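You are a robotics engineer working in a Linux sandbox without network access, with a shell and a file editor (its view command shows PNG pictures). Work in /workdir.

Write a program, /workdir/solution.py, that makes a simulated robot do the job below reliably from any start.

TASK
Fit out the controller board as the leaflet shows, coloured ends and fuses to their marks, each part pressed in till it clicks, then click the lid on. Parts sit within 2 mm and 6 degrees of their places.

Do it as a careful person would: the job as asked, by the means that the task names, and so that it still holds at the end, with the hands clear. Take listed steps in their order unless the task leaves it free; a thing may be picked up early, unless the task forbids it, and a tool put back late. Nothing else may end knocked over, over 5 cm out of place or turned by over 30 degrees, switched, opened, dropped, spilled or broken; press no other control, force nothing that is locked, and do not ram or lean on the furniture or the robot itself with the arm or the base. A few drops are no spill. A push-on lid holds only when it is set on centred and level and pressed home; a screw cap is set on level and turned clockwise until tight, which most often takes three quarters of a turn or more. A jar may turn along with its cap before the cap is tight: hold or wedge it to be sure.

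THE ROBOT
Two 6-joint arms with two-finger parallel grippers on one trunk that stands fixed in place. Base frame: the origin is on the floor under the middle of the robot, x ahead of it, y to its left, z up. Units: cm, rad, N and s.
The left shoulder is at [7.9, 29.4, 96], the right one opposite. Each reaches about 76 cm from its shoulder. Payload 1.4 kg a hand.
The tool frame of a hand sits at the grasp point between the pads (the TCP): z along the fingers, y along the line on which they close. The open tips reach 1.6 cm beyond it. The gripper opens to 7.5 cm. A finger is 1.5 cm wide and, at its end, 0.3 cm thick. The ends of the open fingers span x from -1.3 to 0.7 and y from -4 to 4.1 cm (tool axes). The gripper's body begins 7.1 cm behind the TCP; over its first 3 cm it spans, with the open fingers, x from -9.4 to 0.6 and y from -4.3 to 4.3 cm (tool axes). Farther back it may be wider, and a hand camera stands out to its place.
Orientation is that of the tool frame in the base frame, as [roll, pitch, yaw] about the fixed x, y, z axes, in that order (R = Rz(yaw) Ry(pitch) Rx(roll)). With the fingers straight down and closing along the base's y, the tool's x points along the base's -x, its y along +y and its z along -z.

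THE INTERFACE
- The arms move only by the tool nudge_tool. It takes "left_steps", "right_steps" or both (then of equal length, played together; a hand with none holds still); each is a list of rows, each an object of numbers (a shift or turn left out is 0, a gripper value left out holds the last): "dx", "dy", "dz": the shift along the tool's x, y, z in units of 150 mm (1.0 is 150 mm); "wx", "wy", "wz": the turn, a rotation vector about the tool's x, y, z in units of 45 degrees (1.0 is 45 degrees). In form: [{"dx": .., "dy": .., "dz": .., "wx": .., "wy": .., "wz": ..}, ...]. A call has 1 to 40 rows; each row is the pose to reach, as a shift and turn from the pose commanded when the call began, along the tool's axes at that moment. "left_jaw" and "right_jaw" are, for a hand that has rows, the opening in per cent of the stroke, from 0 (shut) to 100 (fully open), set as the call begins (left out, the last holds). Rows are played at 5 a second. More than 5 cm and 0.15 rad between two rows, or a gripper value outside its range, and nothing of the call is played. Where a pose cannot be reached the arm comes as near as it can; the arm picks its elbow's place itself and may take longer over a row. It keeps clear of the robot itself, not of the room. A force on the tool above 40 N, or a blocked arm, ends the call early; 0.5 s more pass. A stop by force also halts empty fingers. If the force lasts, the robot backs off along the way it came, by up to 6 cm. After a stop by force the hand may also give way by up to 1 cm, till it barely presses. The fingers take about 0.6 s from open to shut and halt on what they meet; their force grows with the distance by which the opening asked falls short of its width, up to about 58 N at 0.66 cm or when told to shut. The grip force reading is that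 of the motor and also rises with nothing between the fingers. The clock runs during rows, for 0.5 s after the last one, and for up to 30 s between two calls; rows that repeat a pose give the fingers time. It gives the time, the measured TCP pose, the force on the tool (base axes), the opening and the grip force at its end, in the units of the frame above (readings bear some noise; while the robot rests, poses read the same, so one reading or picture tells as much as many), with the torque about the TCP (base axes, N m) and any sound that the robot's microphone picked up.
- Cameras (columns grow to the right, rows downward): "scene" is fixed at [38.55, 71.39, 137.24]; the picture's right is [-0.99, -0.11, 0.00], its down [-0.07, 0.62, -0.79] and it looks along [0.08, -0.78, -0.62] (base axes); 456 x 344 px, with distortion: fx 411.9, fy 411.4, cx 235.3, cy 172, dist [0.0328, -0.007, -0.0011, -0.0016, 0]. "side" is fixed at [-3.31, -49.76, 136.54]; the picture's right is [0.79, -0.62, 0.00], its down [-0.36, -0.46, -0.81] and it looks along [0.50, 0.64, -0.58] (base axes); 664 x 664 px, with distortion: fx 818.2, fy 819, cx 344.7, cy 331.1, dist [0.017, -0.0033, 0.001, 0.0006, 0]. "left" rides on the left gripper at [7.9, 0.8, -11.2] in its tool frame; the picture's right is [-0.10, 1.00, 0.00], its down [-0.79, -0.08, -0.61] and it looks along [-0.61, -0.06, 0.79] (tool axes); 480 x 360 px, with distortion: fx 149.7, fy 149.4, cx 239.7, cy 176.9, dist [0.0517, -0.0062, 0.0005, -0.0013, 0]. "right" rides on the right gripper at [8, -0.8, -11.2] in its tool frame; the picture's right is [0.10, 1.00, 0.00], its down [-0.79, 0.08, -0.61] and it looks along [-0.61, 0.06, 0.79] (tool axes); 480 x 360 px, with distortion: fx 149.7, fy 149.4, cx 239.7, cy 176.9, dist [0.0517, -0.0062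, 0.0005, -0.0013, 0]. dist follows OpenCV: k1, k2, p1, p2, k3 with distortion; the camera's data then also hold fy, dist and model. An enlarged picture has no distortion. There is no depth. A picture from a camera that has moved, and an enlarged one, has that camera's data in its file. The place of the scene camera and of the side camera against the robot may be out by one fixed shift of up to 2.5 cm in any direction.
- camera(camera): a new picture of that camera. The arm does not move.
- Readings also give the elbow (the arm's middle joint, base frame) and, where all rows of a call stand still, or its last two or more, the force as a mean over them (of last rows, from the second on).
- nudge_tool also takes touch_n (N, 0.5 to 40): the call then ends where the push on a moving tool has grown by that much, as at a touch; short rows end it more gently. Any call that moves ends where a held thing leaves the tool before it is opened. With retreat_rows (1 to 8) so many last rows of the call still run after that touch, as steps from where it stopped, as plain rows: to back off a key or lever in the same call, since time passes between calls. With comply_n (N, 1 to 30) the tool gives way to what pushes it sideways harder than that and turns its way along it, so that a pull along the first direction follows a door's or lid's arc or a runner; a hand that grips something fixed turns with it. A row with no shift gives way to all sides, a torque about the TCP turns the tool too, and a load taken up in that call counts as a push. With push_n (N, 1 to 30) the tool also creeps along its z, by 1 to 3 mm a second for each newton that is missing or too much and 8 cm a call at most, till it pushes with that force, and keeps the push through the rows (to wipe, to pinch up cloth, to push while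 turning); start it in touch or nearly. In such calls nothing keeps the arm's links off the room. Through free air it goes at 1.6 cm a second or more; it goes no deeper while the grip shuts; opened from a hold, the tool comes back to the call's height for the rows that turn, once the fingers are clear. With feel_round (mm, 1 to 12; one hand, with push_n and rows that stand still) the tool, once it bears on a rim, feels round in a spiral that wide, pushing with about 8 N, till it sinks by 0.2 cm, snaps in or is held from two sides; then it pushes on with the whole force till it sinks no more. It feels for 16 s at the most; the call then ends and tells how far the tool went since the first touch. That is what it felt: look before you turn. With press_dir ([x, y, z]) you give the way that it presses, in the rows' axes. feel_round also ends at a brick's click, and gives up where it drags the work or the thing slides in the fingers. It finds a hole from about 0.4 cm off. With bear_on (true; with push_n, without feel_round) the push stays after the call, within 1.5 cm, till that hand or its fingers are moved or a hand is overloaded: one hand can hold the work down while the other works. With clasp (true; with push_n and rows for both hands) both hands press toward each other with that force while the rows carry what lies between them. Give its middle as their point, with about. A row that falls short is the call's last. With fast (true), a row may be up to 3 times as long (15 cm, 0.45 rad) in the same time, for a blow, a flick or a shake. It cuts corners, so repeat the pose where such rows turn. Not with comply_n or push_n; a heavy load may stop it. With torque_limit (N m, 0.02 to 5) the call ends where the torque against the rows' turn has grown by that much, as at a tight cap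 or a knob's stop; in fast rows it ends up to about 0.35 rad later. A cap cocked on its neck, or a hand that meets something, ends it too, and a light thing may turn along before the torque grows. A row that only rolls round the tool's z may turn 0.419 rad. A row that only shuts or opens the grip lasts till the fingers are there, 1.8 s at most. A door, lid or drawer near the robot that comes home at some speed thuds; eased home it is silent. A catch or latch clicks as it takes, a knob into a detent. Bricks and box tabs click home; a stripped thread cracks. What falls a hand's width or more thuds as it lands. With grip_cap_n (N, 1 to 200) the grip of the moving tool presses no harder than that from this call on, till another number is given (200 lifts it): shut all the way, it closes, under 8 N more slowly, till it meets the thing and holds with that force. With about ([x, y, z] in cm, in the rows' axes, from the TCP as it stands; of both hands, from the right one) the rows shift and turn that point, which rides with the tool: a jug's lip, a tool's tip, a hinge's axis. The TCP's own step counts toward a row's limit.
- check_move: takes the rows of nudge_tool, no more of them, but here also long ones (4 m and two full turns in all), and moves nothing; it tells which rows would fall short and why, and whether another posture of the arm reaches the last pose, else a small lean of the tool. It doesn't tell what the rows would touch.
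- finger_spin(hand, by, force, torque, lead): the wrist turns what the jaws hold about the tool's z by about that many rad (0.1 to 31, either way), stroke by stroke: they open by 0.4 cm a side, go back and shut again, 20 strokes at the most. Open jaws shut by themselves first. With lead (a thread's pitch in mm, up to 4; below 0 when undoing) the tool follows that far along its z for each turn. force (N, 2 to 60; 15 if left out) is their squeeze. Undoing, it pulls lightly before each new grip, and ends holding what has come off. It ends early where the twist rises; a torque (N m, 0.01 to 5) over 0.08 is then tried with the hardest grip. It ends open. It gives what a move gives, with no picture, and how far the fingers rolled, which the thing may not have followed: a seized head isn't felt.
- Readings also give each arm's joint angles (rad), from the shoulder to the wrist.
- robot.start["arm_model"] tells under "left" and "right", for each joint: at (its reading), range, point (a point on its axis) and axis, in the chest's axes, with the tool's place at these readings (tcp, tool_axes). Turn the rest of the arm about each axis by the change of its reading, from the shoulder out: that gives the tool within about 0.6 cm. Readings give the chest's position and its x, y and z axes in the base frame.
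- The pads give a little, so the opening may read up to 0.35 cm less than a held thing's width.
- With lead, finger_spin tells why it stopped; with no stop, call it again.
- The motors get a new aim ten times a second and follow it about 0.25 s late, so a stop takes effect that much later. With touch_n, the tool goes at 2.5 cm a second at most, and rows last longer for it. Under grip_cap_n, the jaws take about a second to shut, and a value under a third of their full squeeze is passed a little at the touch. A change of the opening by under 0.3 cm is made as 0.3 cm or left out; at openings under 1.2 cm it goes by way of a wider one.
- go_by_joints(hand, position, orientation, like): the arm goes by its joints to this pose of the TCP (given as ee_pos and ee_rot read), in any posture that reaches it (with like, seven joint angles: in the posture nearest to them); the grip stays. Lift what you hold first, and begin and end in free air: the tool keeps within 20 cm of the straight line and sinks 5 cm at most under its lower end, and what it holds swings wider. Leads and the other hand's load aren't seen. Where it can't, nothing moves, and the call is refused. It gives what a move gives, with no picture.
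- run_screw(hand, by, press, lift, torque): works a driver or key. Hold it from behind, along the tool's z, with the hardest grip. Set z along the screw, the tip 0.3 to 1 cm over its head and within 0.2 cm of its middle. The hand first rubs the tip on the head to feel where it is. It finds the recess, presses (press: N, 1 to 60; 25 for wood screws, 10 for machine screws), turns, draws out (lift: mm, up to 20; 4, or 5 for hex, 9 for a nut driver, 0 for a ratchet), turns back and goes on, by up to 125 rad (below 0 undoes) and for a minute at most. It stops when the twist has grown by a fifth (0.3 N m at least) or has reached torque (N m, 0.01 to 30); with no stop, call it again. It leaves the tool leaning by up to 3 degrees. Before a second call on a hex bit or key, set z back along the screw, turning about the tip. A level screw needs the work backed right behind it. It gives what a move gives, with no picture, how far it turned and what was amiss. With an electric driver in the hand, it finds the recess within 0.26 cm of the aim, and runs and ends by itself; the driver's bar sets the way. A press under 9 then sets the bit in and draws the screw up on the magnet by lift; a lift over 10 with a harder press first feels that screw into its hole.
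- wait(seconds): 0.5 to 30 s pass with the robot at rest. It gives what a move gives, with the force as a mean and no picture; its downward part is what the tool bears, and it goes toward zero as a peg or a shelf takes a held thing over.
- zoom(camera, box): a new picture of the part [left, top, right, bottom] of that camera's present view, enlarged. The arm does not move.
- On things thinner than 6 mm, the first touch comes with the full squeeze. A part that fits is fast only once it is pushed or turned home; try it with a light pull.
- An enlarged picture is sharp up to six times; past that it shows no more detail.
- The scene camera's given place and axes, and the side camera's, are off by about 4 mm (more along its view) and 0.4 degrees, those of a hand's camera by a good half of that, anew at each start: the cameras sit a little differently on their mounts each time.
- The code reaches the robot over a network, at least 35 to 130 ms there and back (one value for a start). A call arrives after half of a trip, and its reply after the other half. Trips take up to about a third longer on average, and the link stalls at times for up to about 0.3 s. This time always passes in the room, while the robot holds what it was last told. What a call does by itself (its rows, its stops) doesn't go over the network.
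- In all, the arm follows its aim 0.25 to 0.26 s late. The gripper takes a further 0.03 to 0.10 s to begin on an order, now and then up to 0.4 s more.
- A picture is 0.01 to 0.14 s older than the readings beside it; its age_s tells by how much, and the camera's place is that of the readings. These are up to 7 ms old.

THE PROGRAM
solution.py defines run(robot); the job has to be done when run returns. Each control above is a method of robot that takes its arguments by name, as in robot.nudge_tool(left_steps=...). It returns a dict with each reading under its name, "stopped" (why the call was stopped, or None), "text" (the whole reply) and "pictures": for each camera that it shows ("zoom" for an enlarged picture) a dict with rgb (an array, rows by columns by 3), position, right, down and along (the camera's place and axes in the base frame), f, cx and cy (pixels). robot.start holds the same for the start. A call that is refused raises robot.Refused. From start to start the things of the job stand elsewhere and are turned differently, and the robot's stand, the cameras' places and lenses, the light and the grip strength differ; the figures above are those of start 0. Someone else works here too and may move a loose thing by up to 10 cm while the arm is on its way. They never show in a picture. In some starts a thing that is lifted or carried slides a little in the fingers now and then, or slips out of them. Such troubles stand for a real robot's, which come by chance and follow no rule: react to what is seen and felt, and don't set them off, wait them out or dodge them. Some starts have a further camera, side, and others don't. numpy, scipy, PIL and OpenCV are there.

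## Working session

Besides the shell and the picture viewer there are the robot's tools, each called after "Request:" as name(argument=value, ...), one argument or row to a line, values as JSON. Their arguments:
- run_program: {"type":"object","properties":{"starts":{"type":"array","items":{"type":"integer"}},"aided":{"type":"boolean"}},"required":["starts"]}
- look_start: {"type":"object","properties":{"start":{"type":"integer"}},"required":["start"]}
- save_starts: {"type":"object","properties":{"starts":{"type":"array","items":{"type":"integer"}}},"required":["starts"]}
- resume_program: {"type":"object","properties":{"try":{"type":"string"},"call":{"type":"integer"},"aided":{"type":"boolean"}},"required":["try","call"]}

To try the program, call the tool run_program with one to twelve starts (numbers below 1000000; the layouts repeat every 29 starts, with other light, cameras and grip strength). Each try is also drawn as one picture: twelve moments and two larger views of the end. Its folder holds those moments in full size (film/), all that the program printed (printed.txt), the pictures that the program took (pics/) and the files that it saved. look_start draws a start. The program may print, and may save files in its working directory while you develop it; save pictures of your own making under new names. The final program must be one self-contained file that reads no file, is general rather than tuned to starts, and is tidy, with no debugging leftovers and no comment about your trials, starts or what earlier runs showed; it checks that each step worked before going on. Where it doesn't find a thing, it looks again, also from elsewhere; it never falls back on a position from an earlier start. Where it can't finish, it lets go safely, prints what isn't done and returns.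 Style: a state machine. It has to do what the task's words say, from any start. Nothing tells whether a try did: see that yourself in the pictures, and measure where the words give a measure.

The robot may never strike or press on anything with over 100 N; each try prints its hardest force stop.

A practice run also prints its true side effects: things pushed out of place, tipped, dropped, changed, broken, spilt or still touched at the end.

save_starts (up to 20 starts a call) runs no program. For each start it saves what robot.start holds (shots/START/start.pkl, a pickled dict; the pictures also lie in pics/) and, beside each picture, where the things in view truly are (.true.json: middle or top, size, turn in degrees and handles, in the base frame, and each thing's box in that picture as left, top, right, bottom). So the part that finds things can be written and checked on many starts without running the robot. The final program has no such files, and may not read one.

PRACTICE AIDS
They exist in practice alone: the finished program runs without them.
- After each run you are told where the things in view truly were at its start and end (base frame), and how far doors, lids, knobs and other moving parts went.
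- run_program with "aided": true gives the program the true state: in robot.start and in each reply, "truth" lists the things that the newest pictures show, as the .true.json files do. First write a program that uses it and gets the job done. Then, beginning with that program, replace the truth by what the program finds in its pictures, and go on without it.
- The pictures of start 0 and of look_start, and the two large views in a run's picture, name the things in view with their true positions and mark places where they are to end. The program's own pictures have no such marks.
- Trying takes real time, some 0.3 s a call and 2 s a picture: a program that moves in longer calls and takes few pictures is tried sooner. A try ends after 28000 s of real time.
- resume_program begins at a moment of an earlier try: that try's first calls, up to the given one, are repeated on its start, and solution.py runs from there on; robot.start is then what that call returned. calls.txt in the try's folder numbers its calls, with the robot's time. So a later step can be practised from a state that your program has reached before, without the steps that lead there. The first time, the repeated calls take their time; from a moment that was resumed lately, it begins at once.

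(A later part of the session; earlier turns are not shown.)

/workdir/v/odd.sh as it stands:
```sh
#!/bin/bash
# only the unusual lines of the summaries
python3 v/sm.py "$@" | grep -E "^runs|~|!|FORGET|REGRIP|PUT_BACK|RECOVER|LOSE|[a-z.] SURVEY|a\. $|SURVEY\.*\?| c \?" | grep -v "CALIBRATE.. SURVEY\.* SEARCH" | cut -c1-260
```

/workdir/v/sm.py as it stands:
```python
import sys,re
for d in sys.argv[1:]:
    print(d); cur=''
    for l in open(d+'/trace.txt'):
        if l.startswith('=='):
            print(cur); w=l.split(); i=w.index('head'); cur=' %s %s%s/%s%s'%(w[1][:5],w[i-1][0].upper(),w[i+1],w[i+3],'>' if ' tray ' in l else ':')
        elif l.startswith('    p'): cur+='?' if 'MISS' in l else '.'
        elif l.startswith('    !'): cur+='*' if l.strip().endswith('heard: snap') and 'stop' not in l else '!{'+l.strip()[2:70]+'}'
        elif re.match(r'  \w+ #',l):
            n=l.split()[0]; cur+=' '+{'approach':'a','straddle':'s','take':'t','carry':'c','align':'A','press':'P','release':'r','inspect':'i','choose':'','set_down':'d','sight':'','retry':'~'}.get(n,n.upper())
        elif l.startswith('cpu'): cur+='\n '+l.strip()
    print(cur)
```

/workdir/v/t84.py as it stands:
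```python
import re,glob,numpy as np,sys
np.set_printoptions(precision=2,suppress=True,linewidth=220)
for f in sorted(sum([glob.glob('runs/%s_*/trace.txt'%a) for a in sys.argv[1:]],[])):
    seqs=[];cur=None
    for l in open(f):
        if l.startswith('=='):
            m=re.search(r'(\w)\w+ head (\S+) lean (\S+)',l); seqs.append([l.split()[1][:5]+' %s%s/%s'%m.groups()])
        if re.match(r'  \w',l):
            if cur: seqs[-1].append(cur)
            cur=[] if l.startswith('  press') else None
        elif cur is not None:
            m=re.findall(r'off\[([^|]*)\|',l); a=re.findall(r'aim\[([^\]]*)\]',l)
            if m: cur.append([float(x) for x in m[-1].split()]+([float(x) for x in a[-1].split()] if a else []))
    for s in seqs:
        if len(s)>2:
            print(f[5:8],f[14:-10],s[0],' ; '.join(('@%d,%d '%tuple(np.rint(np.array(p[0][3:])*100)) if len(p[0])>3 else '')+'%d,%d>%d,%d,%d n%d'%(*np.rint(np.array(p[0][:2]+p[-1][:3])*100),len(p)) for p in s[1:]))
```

Request:
run_program(
  starts=[242,232,237,228,226,225,233,229,236,222,224,227],
)

```text
start 242: the program ran to its end; ended at 1091 s after 625 calls; force stops 0; side effects: none; picture: runs/032_start242/film.png
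truly, at the start (base frame, cm): controller board middle [50.0, 18.3, 75.0], turned 11.0 degrees; motor driver middle [58.4, 3.6, 75.6], turned -91.0 degrees; motor driver middle [58.3, -1.4, 75.6], turned -91.0 degrees; motor driver middle [58.2, -6.4, 75.6], turned -91.0 degrees; motor driver middle [53.6, 3.7, 75.6], turned -91.0 degrees; motor driver middle [53.5, -1.3, 75.6], turned -91.0 degrees; red blade fuse middle [39.4, 3.9, 75.4], turned -91.0 degrees; blue blade fuse middle [39.3, -1.1, 75.4], turned -91.0 degrees; terminal block middle [48.3, 3.8, 75.4], turned -91.0 degrees; terminal block middle [48.2, -1.2, 75.4], turned -91.0 degrees; plug-in relay middle [52.7, -6.3, 75.8], turned -91.0 degrees; radio module middle [42.6, -6.2, 75.3], turned -91.0 degrees; fan lid middle [48.6, -17.3, 77.5], turned -1.0 degrees; antistatic tray middle [48.7, -9.0, 74.6], turned -91.0 degrees; purple t-shirt middle [45.8, 45.9, 77.9], its own corners (two of the hem, then the upper outer ends) [[49.0, 50.0, 74.5], [46.5, 45.1, 74.5], [34.6, 44.8, 74.5], [41.9, 48.4, 74.5]], the middle of its top edge [43.4, 46.7, 81.3], 16% lying open; laundry basket middle [45.8, 47.0, 77.5], turned -90.0 degrees
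truly, at the end (base frame, cm): controller board middle [49.9, 18.3, 75.0], turned 11.0 degrees; motor driver middle [49.2, 22.0, 76.4], turned 12.0 degrees; motor driver middle [46.0, 21.4, 76.4], turned 12.0 degrees; motor driver middle [42.9, 20.8, 76.4], turned 12.0 degrees; motor driver middle [55.5, 23.3, 76.4], turned 11.0 degrees; motor driver middle [52.3, 22.6, 76.4], turned 11.0 degrees; red blade fuse middle [43.7, 16.9, 76.1], turned 11.0 degrees; blue blade fuse middle [47.2, 17.5, 76.1], turned 12.0 degrees; terminal block middle [48.0, 13.7, 76.1], turned 11.0 degrees; terminal block middle [44.4, 13.0, 76.1], turned 11.0 degrees; plug-in relay middle [51.7, 16.4, 76.6], turned -169.0 degrees; radio module middle [56.2, 17.4, 76.1], turned 11.0 degrees; fan lid middle [49.9, 18.3, 78.0], turned 11.0 degrees; purple t-shirt middle [45.8, 45.9, 77.9], its own corners (two of the hem, then the upper outer ends) [[49.0, 50.0, 74.5], [46.5, 45.1, 74.5], [34.6, 44.8, 74.5], [41.9, 48.4, 74.5]], the middle of its top edge [43.4, 46.7, 81.3], 16% lying open; folded teal t-shirt middle [49.1, -38.5, 77.1], turned -89.0 degrees; laundry basket middle [45.8, 47.0, 77.5], turned -90.0 degrees
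All parts and the lid have clicked in.

start 232: the program ran to its end; ended at 937 s after 543 calls; force stops 0; side effects: none; picture: runs/032_start232/film.png
truly, at the start (base frame, cm): controller board middle [57.7, 21.3, 75.0], turned 0.0 degrees; motor driver middle [56.6, 5.5, 75.6], turned -86.0 degrees; motor driver middle [56.9, 0.5, 75.6], turned -86.0 degrees; motor driver middle [57.2, -4.5, 75.6], turned -86.0 degrees; motor driver middle [51.8, 5.2, 75.6], turned -86.0 degrees; motor driver middle [52.1, 0.2, 75.6], turned -86.0 degrees; red blade fuse middle [37.6, 4.3, 75.4], turned -86.0 degrees; blue blade fuse middle [38.0, -0.7, 75.4], turned -86.0 degrees; terminal block middle [46.5, 4.8, 75.4], turned -86.0 degrees; terminal block middle [46.8, -0.1, 75.4], turned -86.0 degrees; plug-in relay middle [51.8, -4.8, 75.8], turned -86.0 degrees; radio module middle [41.7, -5.5, 75.3], turned -86.0 degrees; fan lid middle [48.5, -16.1, 77.5], turned 4.0 degrees; folded teal t-shirt middle [49.1, -38.5, 77.1], turned -89.0 degrees; folded teal t-shirt middle [50.0, -39.2, 75.0], turned -91.0 degrees; purple t-shirt middle [45.8, 45.9, 77.9], its own corners (two of the hem, then the upper outer ends) [[49.0, 50.0, 74.5], [46.5, 45.1, 74.5], [34.6, 44.8, 74.5], [41.9, 48.4, 74.5]], the middle of its top edge [43.4, 46.7, 81.3], 16% lying open
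truly, at the end (base frame, cm): controller board middle [57.6, 21.3, 75.0], turned 1.0 degrees; motor driver middle [57.5, 25.1, 76.4], turned 1.0 degrees; motor driver middle [51.1, 25.0, 76.4], turned 1.0 degrees; motor driver middle [54.3, 25.1, 76.4], turned 1.0 degrees; motor driver middle [63.9, 25.2, 76.4], turned 1.0 degrees; motor driver middle [60.7, 25.2, 76.4], turned 1.0 degrees; red blade fuse middle [51.2, 21.0, 76.1], turned 1.0 degrees; blue blade fuse middle [54.8, 21.1, 76.1], turned 1.0 degrees; terminal block middle [54.8, 17.2, 76.1], turned 1.0 degrees; terminal block middle [51.2, 17.1, 76.1], turned 1.0 degrees; plug-in relay middle [59.0, 19.2, 76.6], turned 1.0 degrees; radio module middle [63.6, 19.3, 76.1], turned 1.0 degrees; fan lid middle [57.6, 21.3, 78.0], turned -179.0 degrees; purple t-shirt middle [45.8, 45.9, 77.9], its own corners (two of the hem, then the upper outer ends) [[49.0, 50.0, 74.5], [46.5, 45.1, 74.5], [34.6, 44.8, 74.5], [41.9, 48.4, 74.5]], the middle of its top edge [43.4, 46.7, 81.3], 16% lying open; folded teal t-shirt middle [49.1, -38.5, 77.1], turned -89.0 degrees; laundry basket middle [45.8, 47.0, 77.5], turned -90.0 degrees
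All parts and the lid have clicked in.

start 237: the program ran to its end; ended at 1346 s after 758 calls; force stops 0; side effects: none; picture: runs/032_start237/film.png
truly, at the start (base frame, cm): controller board middle [56.0, 10.5, 75.0], turned 168.0 degrees; motor driver middle [60.4, -5.3, 75.6], turned -93.0 degrees; motor driver middle [60.1, -10.3, 75.6], turned -93.0 degrees; motor driver middle [59.8, -15.3, 75.6], turned -93.0 degrees; motor driver middle [55.6, -5.0, 75.6], turned -93.0 degrees; motor driver middle [55.3, -10.0, 75.6], turned -93.0 degrees; red blade fuse middle [41.4, -4.2, 75.4], turned -93.0 degrees; blue blade fuse middle [41.1, -9.2, 75.4], turned -93.0 degrees; terminal block middle [50.3, -4.7, 75.4], turned -93.0 degrees; terminal block middle [50.0, -9.7, 75.4], turned -93.0 degrees; plug-in relay middle [54.3, -14.9, 75.8], turned -93.0 degrees; radio module middle [44.2, -14.4, 75.3], turned -93.0 degrees; fan lid middle [49.7, -25.7, 77.5], turned -3.0 degrees; antistatic tray middle [50.2, -17.4, 74.6], turned -93.0 degrees; purple t-shirt middle [45.8, 35.9, 77.9], its own corners (two of the hem, then the upper outer ends) [[49.0, 40.0, 74.5], [46.5, 35.1, 74.5], [34.6, 34.8, 74.5], [41.9, 38.4, 74.5]], the middle of its top edge [43.4, 36.7, 81.3], 16% lying open; laundry basket middle [45.8, 37.0, 77.5], turned -90.0 degrees
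truly, at the end (base frame, cm): controller board middle [55.7, 10.7, 75.0], turned 168.0 degrees; motor driver middle [48.6, 8.3, 76.4], turned 168.0 degrees; motor driver middle [51.7, 7.6, 76.4], turned 169.0 degrees; motor driver middle [58.0, 6.3, 76.4], turned 168.0 degrees; motor driver middle [54.9, 6.9, 76.4], turned 169.0 degrees; motor driver middle [61.1, 5.6, 76.4], turned 168.0 degrees; red blade fuse middle [62.0, 9.5, 76.1], turned -11.0 degrees; blue blade fuse middle [58.4, 10.3, 76.1], turned -12.0 degrees; terminal block middle [59.3, 14.1, 76.1], turned 168.0 degrees; terminal block middle [62.8, 13.3, 76.1], turned 168.0 degrees; plug-in relay middle [54.8, 13.1, 76.6], turned -12.0 degrees; radio module middle [50.2, 13.9, 76.1], turned 168.0 degrees; fan lid middle [55.7, 10.7, 78.0], turned 168.0 degrees; purple t-shirt middle [45.8, 35.9, 77.9], its own corners (two of the hem, then the upper outer ends) [[49.0, 40.0, 74.5], [46.5, 35.1, 74.5], [34.6, 34.8, 74.5], [41.9, 38.4, 74.5]], the middle of its top edge [43.4, 36.7, 81.3], 16% lying open; laundry basket middle [45.8, 37.0, 77.5], turned -90.0 degrees; folded teal t-shirt middle [49.1, -48.5, 77.1], turned -89.0 degrees
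All parts and the lid have clicked in.

start 228: the program ran to its end; ended at 1411 s after 784 calls; force stops 0; side effects: none; picture: runs/032_start228/film.png
truly, at the start (base frame, cm): controller board middle [52.9, 11.6, 75.0], turned 16.0 degrees; motor driver middle [57.8, -6.4, 75.6], turned -90.0 degrees; motor driver middle [57.8, -11.4, 75.6], turned -90.0 degrees; motor driver middle [57.8, -16.4, 75.6], turned -90.0 degrees; motor driver middle [53.0, -6.4, 75.6], turned -90.0 degrees; motor driver middle [53.0, -11.4, 75.6], turned -90.0 degrees; red blade fuse middle [38.8, -6.3, 75.4], turned -90.0 degrees; blue blade fuse middle [38.8, -11.3, 75.4], turned -90.0 degrees; terminal block middle [47.7, -6.4, 75.4], turned -90.0 degrees; terminal block middle [47.7, -11.4, 75.4], turned -90.0 degrees; plug-in relay middle [52.3, -16.4, 75.8], turned -90.0 degrees; radio module middle [42.2, -16.4, 75.3], turned -90.0 degrees; fan lid middle [48.2, -27.4, 77.5], turned 0.0 degrees; antistatic tray middle [48.2, -19.1, 74.6], turned -90.0 degrees; folded teal t-shirt middle [49.1, -48.5, 77.1], turned -89.0 degrees; purple t-shirt middle [45.8, 35.9, 77.9], its own corners (two of the hem, then the upper outer ends) [[49.0, 40.0, 74.5], [46.5, 35.1, 74.5], [34.6, 34.8, 74.5], [41.9, 38.4, 74.5]], the middle of its top edge [43.4, 36.7, 81.3], 16% lying open
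truly, at the end (base frame, cm): controller board middle [52.8, 11.6, 75.0], turned 16.0 degrees; motor driver middle [45.6, 13.5, 76.4], turned 16.0 degrees; motor driver middle [48.7, 14.4, 76.4], turned 16.0 degrees; motor driver middle [51.7, 15.3, 76.4], turned 16.0 degrees; motor driver middle [54.8, 16.2, 76.4], turned 16.0 degrees; motor driver middle [57.9, 17.1, 76.4], turned 16.0 degrees; red blade fuse middle [46.7, 9.6, 76.1], turned 16.0 degrees; blue blade fuse middle [50.1, 10.6, 76.1], turned 16.0 degrees; terminal block middle [51.3, 6.9, 76.1], turned 17.0 degrees; terminal block middle [47.8, 5.9, 76.1], turned 17.0 degrees; plug-in relay middle [54.7, 9.9, 76.6], turned 16.0 degrees; radio module middle [59.1, 11.3, 76.1], turned 16.0 degrees; fan lid middle [52.8, 11.6, 78.0], turned -164.0 degrees; purple t-shirt middle [45.8, 35.9, 77.9], its own corners (two of the hem, then the upper outer ends) [[49.0, 40.0, 74.5], [46.5, 35.1, 74.5], [34.6, 34.8, 74.5], [41.9, 38.4, 74.5]], the middle of its top edge [43.4, 36.7, 81.3], 16% lying open; laundry basket middle [45.8, 37.0, 77.5], turned -90.0 degrees; folded teal t-shirt middle [49.1, -48.5, 77.1], turned -89.0 degrees
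All parts and the lid have clicked in.

start 226: the program ran to its end; ended at 1129 s after 655 calls; force stops 0; side effects: none; picture: runs/032_start226/film.png
truly, at the start (base frame, cm): controller board middle [44.8, 20.8, 75.0], turned 97.0 degrees; motor driver middle [55.3, 4.9, 75.6], turned -88.0 degrees; motor driver middle [55.5, -0.1, 75.6], turned -88.0 degrees; motor driver middle [55.7, -5.1, 75.6], turned -88.0 degrees; motor driver middle [50.6, 4.7, 75.6], turned -88.0 degrees; motor driver middle [50.7, -0.3, 75.6], turned -88.0 degrees; red blade fuse middle [36.4, 4.2, 75.4], turned -88.0 degrees; blue blade fuse middle [36.5, -0.8, 75.4], turned -88.0 degrees; terminal block middle [45.3, 4.5, 75.4], turned -88.0 degrees; terminal block middle [45.4, -0.5, 75.4], turned -88.0 degrees; plug-in relay middle [50.2, -5.3, 75.8], turned -88.0 degrees; radio module middle [40.1, -5.7, 75.3], turned -88.0 degrees; fan lid middle [46.6, -16.4, 77.5], turned 2.0 degrees; folded teal t-shirt middle [44.1, -38.5, 77.1], turned -89.0 degrees; folded teal t-shirt middle [45.0, -39.2, 75.0], turned -91.0 degrees; purple t-shirt middle [40.8, 45.9, 77.9], its own corners (two of the hem, then the upper outer ends) [[44.0, 50.0, 74.5], [41.5, 45.1, 74.5], [29.6, 44.8, 74.5], [36.9, 48.4, 74.5]], the middle of its top edge [38.4, 46.7, 81.3], 16% lying open
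truly, at the end (base frame, cm): controller board middle [44.8, 20.8, 75.0], turned 97.0 degrees; motor driver middle [41.0, 20.4, 76.4], turned 97.0 degrees; motor driver middle [40.3, 26.8, 76.4], turned 97.0 degrees; motor driver middle [40.6, 23.6, 76.4], turned 98.0 degrees; motor driver middle [41.7, 14.0, 76.4], turned 97.0 degrees; motor driver middle [41.4, 17.2, 76.4], turned 97.0 degrees; red blade fuse middle [45.7, 14.4, 76.1], turned -83.0 degrees; blue blade fuse middle [45.3, 18.0, 76.1], turned -83.0 degrees; terminal block middle [49.2, 18.5, 76.1], turned 97.0 degrees; terminal block middle [49.6, 14.9, 76.1], turned 96.0 degrees; plug-in relay middle [46.8, 22.5, 76.6], turned -83.0 degrees; radio module middle [46.1, 27.0, 76.1], turned 97.0 degrees; fan lid middle [44.8, 20.8, 78.0], turned 97.0 degrees; purple t-shirt middle [40.8, 45.9, 77.9], its own corners (two of the hem, then the upper outer ends) [[44.0, 50.0, 74.5], [41.5, 45.1, 74.5], [29.6, 44.8, 74.5], [36.9, 48.4, 74.5]], the middle of its top edge [38.4, 46.7, 81.3], 16% lying open; folded teal t-shirt middle [44.1, -38.5, 77.1], turned -89.0 degrees; laundry basket middle [40.8, 47.0, 77.5], turned -90.0 degrees
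All parts and the lid have clicked in.

start 225: the program ran to its end; ended at 1122 s after 649 calls; force stops 0; side effects: none; picture: runs/032_start225/film.png
truly, at the start (base frame, cm): controller board middle [50.9, 15.5, 75.0], turned 178.0 degrees; motor driver middle [56.7, 1.5, 75.6], turned -87.0 degrees; motor driver middle [57.0, -3.5, 75.6], turned -87.0 degrees; motor driver middle [57.2, -8.5, 75.6], turned -87.0 degrees; motor driver middle [51.9, 1.3, 75.6], turned -87.0 degrees; motor driver middle [52.2, -3.7, 75.6], turned -87.0 degrees; red blade fuse middle [37.8, 0.7, 75.4], turned -87.0 degrees; blue blade fuse middle [38.0, -4.3, 75.4], turned -87.0 degrees; terminal block middle [46.6, 1.1, 75.4], turned -87.0 degrees; terminal block middle [46.9, -3.9, 75.4], turned -87.0 degrees; plug-in relay middle [51.7, -8.7, 75.8], turned -87.0 degrees; radio module middle [41.6, -9.2, 75.3], turned -87.0 degrees; fan lid middle [48.2, -19.9, 77.5], turned 3.0 degrees; antistatic tray middle [47.8, -11.6, 74.6], turned -87.0 degrees; folded teal t-shirt middle [49.1, -43.5, 77.1], turned -89.0 degrees; folded teal t-shirt middle [50.0, -44.2, 75.0], turned -91.0 degrees
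truly, at the end (base frame, cm): controller board middle [50.9, 15.5, 75.0], turned 178.0 degrees; motor driver middle [44.3, 12.0, 76.4], turned 178.0 degrees; motor driver middle [47.5, 11.8, 76.4], turned 179.0 degrees; motor driver middle [50.7, 11.7, 76.4], turned 178.0 degrees; motor driver middle [53.9, 11.6, 76.4], turned 178.0 degrees; motor driver middle [57.1, 11.5, 76.4], turned 177.0 degrees; red blade fuse middle [57.3, 15.4, 76.1], turned -2.0 degrees; blue blade fuse middle [53.7, 15.6, 76.1], turned -2.0 degrees; terminal block middle [53.9, 19.5, 76.1], turned 177.0 degrees; terminal block middle [57.4, 19.3, 76.1], turned 178.0 degrees; plug-in relay middle [49.5, 17.8, 76.6], turned -2.0 degrees; radio module middle [45.0, 17.9, 76.1], turned 177.0 degrees; fan lid middle [50.9, 15.5, 78.0], turned 178.0 degrees; purple t-shirt middle [45.8, 40.9, 77.9], its own corners (two of the hem, then the upper outer ends) [[49.0, 45.0, 74.5], [46.5, 40.1, 74.5], [34.6, 39.8, 74.5], [41.9, 43.4, 74.5]], the middle of its top edge [43.4, 41.7, 81.3], 16% lying open; laundry basket middle [45.8, 42.0, 77.5], turned -90.0 degrees; folded teal t-shirt middle [49.1, -43.5, 77.1], turned -89.0 degrees
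All parts and the lid have clicked in.

start 233: the program ran to its end; ended at 1072 s after 618 calls; force stops 0; side effects: none; picture: runs/032_start233/film.png
truly, at the start (base frame, cm): controller board middle [42.8, 20.1, 75.0], turned 35.0 degrees; motor driver middle [56.3, 3.5, 75.6], turned -90.0 degrees; motor driver middle [56.3, -1.5, 75.6], turned -90.0 degrees; motor driver middle [56.3, -6.5, 75.6], turned -90.0 degrees; motor driver middle [51.5, 3.5, 75.6], turned -90.0 degrees; motor driver middle [51.5, -1.5, 75.6], turned -90.0 degrees; red blade fuse middle [37.3, 3.5, 75.4], turned -90.0 degrees; blue blade fuse middle [37.3, -1.5, 75.4], turned -90.0 degrees; terminal block middle [46.2, 3.5, 75.4], turned -90.0 degrees; terminal block middle [46.2, -1.5, 75.4], turned -90.0 degrees; plug-in relay middle [50.8, -6.5, 75.8], turned -90.0 degrees; radio module middle [40.7, -6.5, 75.3], turned -90.0 degrees; fan lid middle [46.8, -17.5, 77.5], turned 0.0 degrees; antistatic tray middle [46.8, -9.2, 74.6], turned -90.0 degrees; folded teal t-shirt middle [44.1, -38.5, 77.1], turned -89.0 degrees; folded teal t-shirt middle [45.0, -39.2, 75.0], turned -91.0 degrees
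truly, at the end (base frame, cm): controller board middle [42.8, 20.2, 75.0], turned 35.0 degrees; motor driver middle [38.0, 21.5, 76.4], turned 36.0 degrees; motor driver middle [35.3, 19.6, 76.4], turned 36.0 degrees; motor driver middle [40.6, 23.3, 76.4], turned 36.0 degrees; motor driver middle [45.8, 26.9, 76.4], turned 35.0 degrees; motor driver middle [43.2, 25.1, 76.4], turned 36.0 degrees; red blade fuse middle [37.7, 16.4, 76.1], turned 35.0 degrees; blue blade fuse middle [40.6, 18.4, 76.1], turned 35.0 degrees; terminal block middle [42.8, 15.2, 76.1], turned 35.0 degrees; terminal block middle [39.8, 13.1, 76.1], turned 35.0 degrees; plug-in relay middle [45.2, 19.2, 76.6], turned -145.0 degrees; radio module middle [48.9, 21.9, 76.1], turned 35.0 degrees; fan lid middle [42.8, 20.2, 78.0], turned -145.0 degrees; purple t-shirt middle [40.8, 45.9, 77.9], its own corners (two of the hem, then the upper outer ends) [[44.0, 50.0, 74.5], [41.5, 45.1, 74.5], [29.6, 44.8, 74.5], [36.9, 48.4, 74.5]], the middle of its top edge [38.4, 46.7, 81.3], 16% lying open; folded teal t-shirt middle [44.1, -38.5, 77.1], turned -89.0 degrees; laundry basket middle [40.8, 47.0, 77.5], turned -90.0 degrees
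All parts and the lid have clicked in.

start 229: the program ran to its end; ended at 939 s after 553 calls; force stops 0; side effects: none; picture: runs/032_start229/film.png
truly, at the start (base frame, cm): controller board middle [41.6, 11.0, 75.0], turned -161.0 degrees; motor driver middle [51.5, -5.7, 75.6], turned -93.0 degrees; motor driver middle [51.3, -10.7, 75.6], turned -93.0 degrees; motor driver middle [51.0, -15.7, 75.6], turned -93.0 degrees; motor driver middle [46.7, -5.5, 75.6], turned -93.0 degrees; motor driver middle [46.5, -10.5, 75.6], turned -93.0 degrees; red blade fuse middle [32.5, -4.8, 75.4], turned -93.0 degrees; blue blade fuse middle [32.3, -9.8, 75.4], turned -93.0 degrees; terminal block middle [41.4, -5.2, 75.4], turned -93.0 degrees; terminal block middle [41.2, -10.2, 75.4], turned -93.0 degrees; plug-in relay middle [45.5, -15.4, 75.8], turned -93.0 degrees; radio module middle [35.4, -14.9, 75.3], turned -93.0 degrees; fan lid middle [40.9, -26.2, 77.5], turned -3.0 degrees; antistatic tray middle [41.4, -17.9, 74.6], turned -93.0 degrees; purple t-shirt middle [35.8, 35.9, 77.9], its own corners (two of the hem, then the upper outer ends) [[39.0, 40.0, 74.5], [36.5, 35.1, 74.5], [24.6, 34.8, 74.5], [31.9, 38.4, 74.5]], the middle of its top edge [33.4, 36.7, 81.3], 16% lying open; laundry basket middle [35.8, 37.0, 77.5], turned -90.0 degrees
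truly, at the end (base frame, cm): controller board middle [41.7, 11.0, 75.0], turned -161.0 degrees; motor driver middle [39.9, 6.4, 76.4], turned -162.0 degrees; motor driver middle [42.9, 7.4, 76.4], turned -162.0 degrees; motor driver middle [36.8, 5.3, 76.4], turned -161.0 degrees; motor driver middle [49.0, 9.5, 76.4], turned -161.0 degrees; motor driver middle [45.9, 8.4, 76.4], turned -161.0 degrees; red blade fuse middle [47.7, 13.3, 76.1], turned 19.0 degrees; blue blade fuse middle [44.3, 12.1, 76.1], turned 19.0 degrees; terminal block middle [46.4, 17.0, 76.1], turned -161.0 degrees; terminal block middle [43.0, 15.8, 76.1], turned -161.0 degrees; plug-in relay middle [39.6, 12.6, 76.6], turned 19.0 degrees; radio module middle [35.3, 11.1, 76.1], turned -161.0 degrees; fan lid middle [41.7, 11.0, 78.0], turned 19.0 degrees; purple t-shirt middle [35.8, 35.9, 77.9], its own corners (two of the hem, then the upper outer ends) [[39.0, 40.0, 74.5], [36.5, 35.1, 74.5], [24.6, 34.8, 74.5], [31.9, 38.4, 74.5]], the middle of its top edge [33.4, 36.7, 81.3], 16% lying open; laundry basket middle [35.8, 37.0, 77.5], turned -90.0 degrees; folded teal t-shirt middle [39.1, -48.5, 77.1], turned -89.0 degrees
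All parts and the lid have clicked in.

start 236: the program ran to its end; ended at 941 s after 554 calls; force stops 0; side effects: none; picture: runs/032_start236/film.png
truly, at the start (base frame, cm): controller board middle [48.5, 15.0, 75.0], turned -76.0 degrees; motor driver middle [51.3, -1.5, 75.6], turned -90.0 degrees; motor driver middle [51.3, -6.5, 75.6], turned -90.0 degrees; motor driver middle [51.3, -11.5, 75.6], turned -90.0 degrees; motor driver middle [46.5, -1.5, 75.6], turned -90.0 degrees; motor driver middle [46.5, -6.5, 75.6], turned -90.0 degrees; red blade fuse middle [32.3, -1.5, 75.4], turned -90.0 degrees; blue blade fuse middle [32.3, -6.5, 75.4], turned -90.0 degrees; terminal block middle [41.2, -1.5, 75.4], turned -90.0 degrees; terminal block middle [41.2, -6.5, 75.4], turned -90.0 degrees; plug-in relay middle [45.8, -11.5, 75.8], turned -90.0 degrees; radio module middle [35.7, -11.5, 75.3], turned -90.0 degrees; fan lid middle [41.8, -22.5, 77.5], turned 0.0 degrees; antistatic tray middle [41.8, -14.2, 74.6], turned -90.0 degrees; folded teal t-shirt middle [39.1, -43.5, 77.1], turned -89.0 degrees; folded teal t-shirt middle [40.0, -44.2, 75.0], turned -91.0 degrees
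truly, at the end (base frame, cm): controller board middle [48.5, 15.0, 75.0], turned -76.0 degrees; motor driver middle [53.0, 12.9, 76.4], turned -75.0 degrees; motor driver middle [50.6, 22.2, 76.4], turned -75.0 degrees; motor driver middle [51.4, 19.1, 76.4], turned -75.0 degrees; motor driver middle [53.8, 9.8, 76.4], turned -76.0 degrees; motor driver middle [52.2, 16.0, 76.4], turned -74.0 degrees; red blade fuse middle [46.7, 21.2, 76.1], turned -76.0 degrees; blue blade fuse middle [47.6, 17.7, 76.1], turned -76.0 degrees; terminal block middle [43.8, 16.7, 76.1], turned -76.0 degrees; terminal block middle [42.9, 20.2, 76.1], turned -76.0 degrees; plug-in relay middle [46.7, 13.1, 76.6], turned 104.0 degrees; radio module middle [48.0, 8.7, 76.1], turned -76.0 degrees; fan lid middle [48.5, 15.0, 78.0], turned 105.0 degrees; purple t-shirt middle [35.8, 40.9, 77.9], its own corners (two of the hem, then the upper outer ends) [[39.0, 45.0, 74.5], [36.5, 40.1, 74.5], [24.6, 39.8, 74.5], [31.9, 43.4, 74.5]], the middle of its top edge [33.4, 41.7, 81.3], 16% lying open; laundry basket middle [35.8, 42.0, 77.5], turned -90.0 degrees; folded teal t-shirt middle [39.1, -43.5, 77.1], turned -89.0 degrees
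All parts and the lid have clicked in.

start 222: the program ran to its end; ended at 933 s after 551 calls; force stops 0; side effects: none; picture: runs/032_start222/film.png
truly, at the start (base frame, cm): controller board middle [50.5, 19.9, 75.0], turned -26.0 degrees; motor driver middle [56.3, 3.5, 75.6], turned -90.0 degrees; motor driver middle [56.3, -1.5, 75.6], turned -90.0 degrees; motor driver middle [56.3, -6.5, 75.6], turned -90.0 degrees; motor driver middle [51.5, 3.5, 75.6], turned -90.0 degrees; motor driver middle [51.5, -1.5, 75.6], turned -90.0 degrees; red blade fuse middle [37.3, 3.5, 75.4], turned -90.0 degrees; blue blade fuse middle [37.3, -1.5, 75.4], turned -90.0 degrees; terminal block middle [46.2, 3.5, 75.4], turned -90.0 degrees; terminal block middle [46.2, -1.5, 75.4], turned -90.0 degrees; plug-in relay middle [50.8, -6.5, 75.8], turned -90.0 degrees; radio module middle [40.7, -6.5, 75.3], turned -90.0 degrees; fan lid middle [46.8, -17.5, 77.5], turned 0.0 degrees; antistatic tray middle [46.8, -9.2, 74.6], turned -90.0 degrees; folded teal t-shirt middle [44.1, -38.5, 77.1], turned -89.0 degrees; folded teal t-shirt middle [45.0, -39.2, 75.0], turned -91.0 degrees
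truly, at the end (base frame, cm): controller board middle [50.4, 19.9, 75.0], turned -26.0 degrees; motor driver middle [52.1, 23.4, 76.4], turned -26.0 degrees; motor driver middle [46.3, 26.2, 76.4], turned -25.0 degrees; motor driver middle [49.2, 24.8, 76.4], turned -26.0 degrees; motor driver middle [57.8, 20.5, 76.4], turned -26.0 degrees; motor driver middle [54.9, 21.9, 76.4], turned -26.0 degrees; red blade fuse middle [44.6, 22.6, 76.1], turned -26.0 degrees; blue blade fuse middle [47.8, 21.0, 76.1], turned -26.0 degrees; terminal block middle [46.1, 17.5, 76.1], turned -26.0 degrees; terminal block middle [42.8, 19.1, 76.1], turned -26.0 degrees; plug-in relay middle [50.7, 17.3, 76.6], turned -26.0 degrees; radio module middle [54.8, 15.4, 76.1], turned -26.0 degrees; fan lid middle [50.4, 19.9, 78.0], turned -26.0 degrees; purple t-shirt middle [40.8, 45.9, 77.9], its own corners (two of the hem, then the upper outer ends) [[44.0, 50.0, 74.5], [41.5, 45.1, 74.5], [29.6, 44.8, 74.5], [36.9, 48.4, 74.5]], the middle of its top edge [38.4, 46.7, 81.3], 16% lying open; folded teal t-shirt middle [44.1, -38.5, 77.1], turned -89.0 degrees; laundry basket middle [40.8, 47.0, 77.5], turned -90.0 degrees
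All parts and the lid have clicked in.

start 224: the program ran to its end; ended at 882 s after 505 calls; force stops 0; side effects: none; picture: runs/032_start224/film.png
truly, at the start (base frame, cm): controller board middle [49.0, 23.0, 75.0], turned 177.0 degrees; motor driver middle [52.1, 5.1, 75.6], turned -88.0 degrees; motor driver middle [52.2, 0.1, 75.6], turned -88.0 degrees; motor driver middle [52.3, -4.9, 75.6], turned -88.0 degrees; motor driver middle [47.3, 5.0, 75.6], turned -88.0 degrees; motor driver middle [47.4, 0.0, 75.6], turned -88.0 degrees; red blade fuse middle [33.1, 4.6, 75.4], turned -88.0 degrees; blue blade fuse middle [33.2, -0.4, 75.4], turned -88.0 degrees; terminal block middle [42.0, 4.8, 75.4], turned -88.0 degrees; terminal block middle [42.1, -0.2, 75.4], turned -88.0 degrees; plug-in relay middle [46.8, -5.0, 75.8], turned -88.0 degrees; radio module middle [36.7, -5.3, 75.3], turned -88.0 degrees; fan lid middle [43.1, -16.1, 77.5], turned 2.0 degrees; antistatic tray middle [42.9, -7.8, 74.6], turned -88.0 degrees; purple t-shirt middle [40.8, 45.9, 77.9], its own corners (two of the hem, then the upper outer ends) [[44.0, 50.0, 74.5], [41.5, 45.1, 74.5], [29.6, 44.8, 74.5], [36.9, 48.4, 74.5]], the middle of its top edge [38.4, 46.7, 81.3], 16% lying open; laundry basket middle [40.8, 47.0, 77.5], turned -90.0 degrees
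truly, at the end (base frame, cm): controller board middle [49.0, 23.0, 75.0], turned 177.0 degrees; motor driver middle [48.8, 19.2, 76.4], turned 177.0 degrees; motor driver middle [45.6, 19.4, 76.4], turned 177.0 degrees; motor driver middle [42.4, 19.6, 76.4], turned 177.0 degrees; motor driver middle [52.0, 19.0, 76.4], turned 178.0 degrees; motor driver middle [55.2, 18.8, 76.4], turned 177.0 degrees; red blade fuse middle [55.4, 22.8, 76.1], turned -3.0 degrees; blue blade fuse middle [51.8, 23.0, 76.1], turned -3.0 degrees; terminal block middle [55.6, 26.7, 76.1], turned 177.0 degrees; terminal block middle [52.0, 26.9, 76.1], turned 177.0 degrees; plug-in relay middle [47.7, 25.3, 76.6], turned -3.0 degrees; radio module middle [43.1, 25.5, 76.1], turned 177.0 degrees; fan lid middle [49.0, 23.0, 78.0], turned 177.0 degrees; purple t-shirt middle [40.8, 45.9, 77.9], its own corners (two of the hem, then the upper outer ends) [[44.0, 50.0, 74.5], [41.5, 45.1, 74.5], [29.6, 44.8, 74.5], [36.9, 48.4, 74.5]], the middle of its top edge [38.4, 46.7, 81.3], 16% lying open; folded teal t-shirt middle [44.1, -38.5, 77.1], turned -89.0 degrees; laundry basket middle [40.8, 47.0, 77.5], turned -90.0 degrees
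All parts and the lid have clicked in.

start 227: the program ran to its end; ended at 930 s after 546 calls; force stops 0; side effects: none; picture: runs/032_start227/film.png
truly, at the start (base frame, cm): controller board middle [49.0, 20.5, 75.0], turned -89.0 degrees; motor driver middle [55.2, 5.2, 75.6], turned -88.0 degrees; motor driver middle [55.3, 0.2, 75.6], turned -88.0 degrees; motor driver middle [55.5, -4.8, 75.6], turned -88.0 degrees; motor driver middle [50.4, 5.0, 75.6], turned -88.0 degrees; motor driver middle [50.5, 0.0, 75.6], turned -88.0 degrees; red blade fuse middle [36.2, 4.5, 75.4], turned -88.0 degrees; blue blade fuse middle [36.3, -0.5, 75.4], turned -88.0 degrees; terminal block middle [45.1, 4.8, 75.4], turned -88.0 degrees; terminal block middle [45.2, -0.2, 75.4], turned -88.0 degrees; plug-in relay middle [50.0, -5.0, 75.8], turned -88.0 degrees; radio module middle [39.9, -5.4, 75.3], turned -88.0 degrees; fan lid middle [46.4, -16.1, 77.5], turned 2.0 degrees; antistatic tray middle [46.1, -7.8, 74.6], turned -88.0 degrees; purple t-shirt middle [40.8, 45.9, 77.9], its own corners (two of the hem, then the upper outer ends) [[44.0, 50.0, 74.5], [41.5, 45.1, 74.5], [29.6, 44.8, 74.5], [36.9, 48.4, 74.5]], the middle of its top edge [38.4, 46.7, 81.3], 16% lying open; laundry basket middle [40.8, 47.0, 77.5], turned -90.0 degrees
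truly, at the end (base frame, cm): controller board middle [49.0, 20.5, 75.0], turned -89.0 degrees; motor driver middle [52.8, 20.6, 76.4], turned -89.0 degrees; motor driver middle [52.8, 23.8, 76.4], turned -89.0 degrees; motor driver middle [52.7, 27.0, 76.4], turned -89.0 degrees; motor driver middle [52.9, 14.2, 76.4], turned -89.0 degrees; motor driver middle [52.9, 17.4, 76.4], turned -89.0 degrees; red blade fuse middle [48.7, 27.0, 76.1], turned 91.0 degrees; blue blade fuse middle [48.8, 23.4, 76.1], turned -89.0 degrees; terminal block middle [44.9, 23.3, 76.1], turned -89.0 degrees; terminal block middle [44.8, 26.9, 76.1], turned -89.0 degrees; plug-in relay middle [46.8, 19.1, 76.6], turned -90.0 degrees; radio module middle [47.0, 14.5, 76.1], turned -89.0 degrees; fan lid middle [49.0, 20.5, 78.0], turned 91.0 degrees; purple t-shirt middle [40.8, 45.9, 77.9], its own corners (two of the hem, then the upper outer ends) [[44.0, 50.0, 74.5], [41.5, 45.1, 74.5], [29.6, 44.8, 74.5], [36.9, 48.4, 74.5]], the middle of its top edge [38.4, 46.7, 81.3], 16% lying open; folded teal t-shirt middle [44.1, -38.5, 77.1], turned -89.0 degrees; laundry basket middle [40.8, 47.0, 77.5], turned -90.0 degrees
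All parts and the lid have clicked in.
```

```bash
cd /workdir; v/odd.sh runs/032_* | cut -c1-220; python3 v/t84.py 032
```

```text
runs/032_start222
 radio L0/15: a? FORGET SEARCH. 
runs/032_start224
runs/032_start225
 radio L90/20: a. s... t. c . A... P.... ~. . A.. P....*. r i. 
runs/032_start226
 motor L-90/10: a. s... t. c . A.?. P???? ~. . A.. P????*? r i. 
 motor L-90/0: a. s... t. c . A.. P.... ~. . A.. P?...*. r i. 
runs/032_start227
 relay L-90/30: a. s..? FORGET SEARCH. 
 relay L-90/30: a. s...? FORGET SEARCH. 
runs/032_start228
 red L180/15: a. s.... t. c . A... P.... ~. . A.. P....*. r i. 
 termi L0/30: a. s... t. c . A.. P.... ~. . A?. P..... ~. . A.... P.... ~. . A.. P.?..*. r i. 
runs/032_start229
 motor R180/5: a. s... t. c . A...... P.... ~. . A.. P....*. r i. 
 relay R-90/30: a. s...? FORGET SEARCH. 
runs/032_start232
 motor L90/40> a? FORGET SEARCH. 
runs/032_start233
runs/032_start236
runs/032_start237
 red L180/30: a. s... t? c . A...... P.... ~. . A.. P....*. r i. 
 radio L90/20: a. s... t. c . A.. P.... ~. . A.. P....*. r i. 
runs/032_start242
 motor L0/30: a. s........ t. c . A... P.... ~. . A.... P....*. r i. 
 relay L-90/10: a. s... t. c . A.. P.......... ~. . A.. P.......*. r i. 
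032 225 radio l90/20 17,-1>17,-2,49 n4 ; @0,4 0,5>1,7,-10 n5
032 226 motor l-90/10 3,15>3,16,46 n4 ; @0,-4 -1,0>-2,-6,-10 n5
032 226 motor l-90/0 2,11>2,10,44 n4 ; @0,-6 -5,-4>-4,-7,-11 n5
032 228 red l180/15 11,-20>8,-18,58 n4 ; @-3,0 4,-2>5,-3,-12 n5
032 228 termi l0/30 0,7>1,9,78 n4 ; @16,-1 6,7>1,11,78 n5 ; @21,-1 19,16>20,16,90 n4 ; @-17,1 -21,11>-9,0,2 n5
032 229 motor r180/5 14,10>11,8,45 n4 ; @-5,-1 -10,-1>-9,-2,-13 n5
032 237 red l180/30 -20,8>-25,7,74 n4 ; @4,0 14,-3>31,-5,8 n5
032 237 radio l90/20 5,-12>6,-12,46 n4 ; @1,7 0,15>2,10,-8 n5
032 242 motor l0/30 -13,2>-9,1,48 n4 ; @10,-1 6,-8>4,-4,-8 n5
032 242 relay l-90/10 14,-11>12,-14,34 n10 ; @0,-1 -7,-15>-8,-16,-26 n8
```

```bash
cd /workdir && awk '/^== relay/{p=1} /^== (radio|lid)/{p=0} p' runs/032_start227/trace.txt | cut -c1-130 | head -50; awk '/^== relay/{p=1} /^== (radio|lid)/{p=0} p' runs/032_start229/trace.txt | cut -c1-130 | head -22; cat v/t61.py
```

```text
== relay left head -90 lean 30 cost 1.1 at [50.4 -5.  74.3] to slot [47.  19.3]
  approach #385
    p180 relay 0.83/89 tool[-0.28 -0.28  4.05|-0.6  0.4 -0.7] F[-7.  8.  0.] w3.00
  straddle #387
    p181 relay 0.72/100 tool[-0.03  0.02  1.76| 0.1 -0.1 -0.1] F[-0.  0.  2.] w3.00
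    p182 relay 0.39/52 tool[ 0.02  0.07  0.65| 0.2 -0.1 -0.1] F[0. 0. 2.] w3.00
    p183 relay 0.33/43 MISS tool[ 0.04  0.07  0.09| 0.2 -0.1 -0.1] F[0. 0. 2.] w3.00
  forget #395
  search #395
    p185 relay 1.00/68 tool[ 5.39  8.19 19.57|11.6 -4.8 -40.3] F[ 0. -1. -2.] w7.49
  choose #398
== relay left head -90 lean 30 cost 1.6 at [50.8 -4.8 74.3] to slot [47.  19.3]
  approach #398
    p186 relay 0.89/132 tool[ 0.34 -0.27  3.36| 0.4 -0.9  0.1] F[-0.  1.  1.] w3.00
  straddle #400
    p187 relay 0.73/122 tool[ 0.22 -0.03  1.54| 0.4 -0.5  0.1] F[-2.  2.  2.] w3.00
    p188 relay 0.45/79 tool[ 0.18  0.15  0.39| 0.3 -0.3 -0.1] F[-2.  2.  2.] w3.00
    p189 relay 0.39/66 tool[ 0.16  0.14 -0.17| 0.4 -0.2 -0.1] F[-0. -0.  2.] w3.00
    p190 relay 0.22/28 MISS tool[ 0.05  0.10 -0.10| 0.1 -0.0 -0.2] F[ 4. -4. -1.] w3.00
  forget #410
  search #410
    p192 relay 1.00/68 tool[ 5.26  8.21 19.55|11.7 -4.4 -39.9] F[-1.  0. -2.] w7.49
  choose #413
== relay right head -90 lean 20 cost 2.6 at [50.8 -4.7 74.3] to tray [39.2 -5.9]
  approach #413
    p193 relay 0.88/98 tool[ 0.36 -0.49  4.03|-0.2 -0.5 -0.4] F[-1. -1.  2.] w2.96
  straddle #416
    p194 relay 0.79/112 tool[-0.21  0.19  1.21| 0.5  0.2  0.2] F[-1. -1.  1.] w2.96
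    p195 relay 0.72/100 tool[ 0.06 -0.04  0.52|-0.2  0.1  0.3] F[ 0. -0.  2.] w2.96
    p196 relay 0.70/97 tool[ 0.07  0.01 -0.11|-0.0 -0.1 -0.1] F[1. 0. 2.] w2.96
  take #422
    p197 relay 0.57/58 held[-0.01 -0.00  0.13| 0.2  0.2 -0.5] F[ 0.  0. -3.] w1.72 relay 0.62/76 MISS held[-0.01 -0.00  0.13| 0.2 
  carry #425
  set_down #426
    p199 relay 0.65/68 off[ 0.08  0.10  1.18| 0.4 -0.3  0.2] held[ 0.00  0.01 -0.23| 0.6 -0.1 -0.3] F[0. 0. 2.] w1.72
  release #434
  inspect #437
    p200 relay 0.78/108 tool[-0.06  0.05  3.56|-0.7  0.2 -0.1] F[ 0. -0. -3.] w3.00
  choose #438
== relay left head 180 lean 15 cost 0.0 at [39.2 -5.9 74.4] to slot [47.1 19.3]
  approach #438
    p201 relay 0.93/104 tool[ 0.01 -0.35  3.54|-0.4  0.3  0.3] F[-5.  6.  0.] w3.59
  straddle #441
    p202 relay 0.85/122 tool[ 0.05  0.08  1.52| 0.0 -0.2 -0.1] F[-0.  0.  3.] w3.59
    p203 relay 0.83/119 tool[ 0.12  0.15  0.29| 0.2 -0.3  0.1] F[0. 0. 2.] w3.59
    p204 relay 0.80/115 tool[ 0.12  0.15 -0.16|-0.0 -0.3  0.0] F[ 0. -1.  2.] w3.59
    p205 relay 0.78/112 tool[ 0.09  0.14 -0.12| 0.0 -0.1  0.0] F[-2.  1.  1.] w3.59
  take #449
    p206 relay 0.77/72 held[-0.10 -0.00  0.13|-0.4  0.4  0.7] F[ 2. -2. -3.] w2.22
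  carry #452
== relay right head -90 lean 30 cost 2.2 at [ 45.8 -14.9  74.2] to slot [39.4 13.6]
  approach #411
    p189 relay 0.88/115 tool[-0.03 -0.23  4.09|-0.3  0.1 -0.2] F[-0. -1.  2.] w3.00
  straddle #414
    p190 relay 0.63/114 tool[-0.16  0.11  1.75|-0.1 -0.1 -0.9] F[-0.  0.  2.] w3.00
    p191 relay 0.59/104 tool[-0.11  0.14  0.53| 0.2  0.1 -0.6] F[-0. -0.  2.] w3.00
    p192 relay 0.37/48 tool[-0.09  0.35 -0.12| 0.9  0.4 -0.1] F[-4. -2.  2.] w3.00
    p193 relay 0.30/43 MISS tool[-0.14  0.26 -0.17| 0.5  0.1 -0.0] F[ 1.  1. -1.] w3.00
  forget #424
  search #424
    p195 relay 0.75/52 tool[-2.44  9.37 20.07|11.2  2.1 23.1] F[ 2.  1. -0.] w7.51
  choose #427
== relay right head -90 lean 30 cost 2.6 at [ 45.9 -15.1  74.1] to slot [39.4 13.6]
  approach #427
    p196 relay 0.82/105 tool[-0.09 -0.18  3.97| 0.0  0.5 -0.2] F[-1. -1.  2.] w3.00
  straddle #429
    p197 relay 0.63/115 tool[-0.04  0.11  1.71| 0.3 -0.2 -0.5] F[-3. -1.  2.] w3.00
    p198 relay 0.50/88 tool[-0.07  0.07  0.49| 0.2 -0.1 -0.6] F[-2. -1.  2.] w3.00
    p199 relay 0.45/59 tool[ 0.09  0.02 -0.00| 0.2 -0.2 -0.2] F[-2. -1.  2.] w3.00
  take #435
    p200 relay 0.65/82 held[-0.01  0.02  0.03|-0.7  0.1  0.3] F[-0.  0. -4.] w1.73
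  carry #438
exec(open('/workdir/dev/lib.py').read())
d=sys.argv[1]
O=obs(d); ims=[];L=[]
for o in O:
    if o.pic in map(int,sys.argv[2:]):
        v=vw(o)
        ims+= [draw(v,[(SHAPES[o.name],o.guess,oth(o))],k=1,size=420),draw(v,[(SHAPES[o.name],o.T,oth(o))],k=1,size=420)]; L+=['%d guess'%o.pic,'%d fit %.2f'%(o.pic,o.share)]
sheet(ims,4,labels=L)
```

```bash
cd /workdir && python3 v/t61.py runs/032_start227 181 182 183 190
```

```text
(no output)
```

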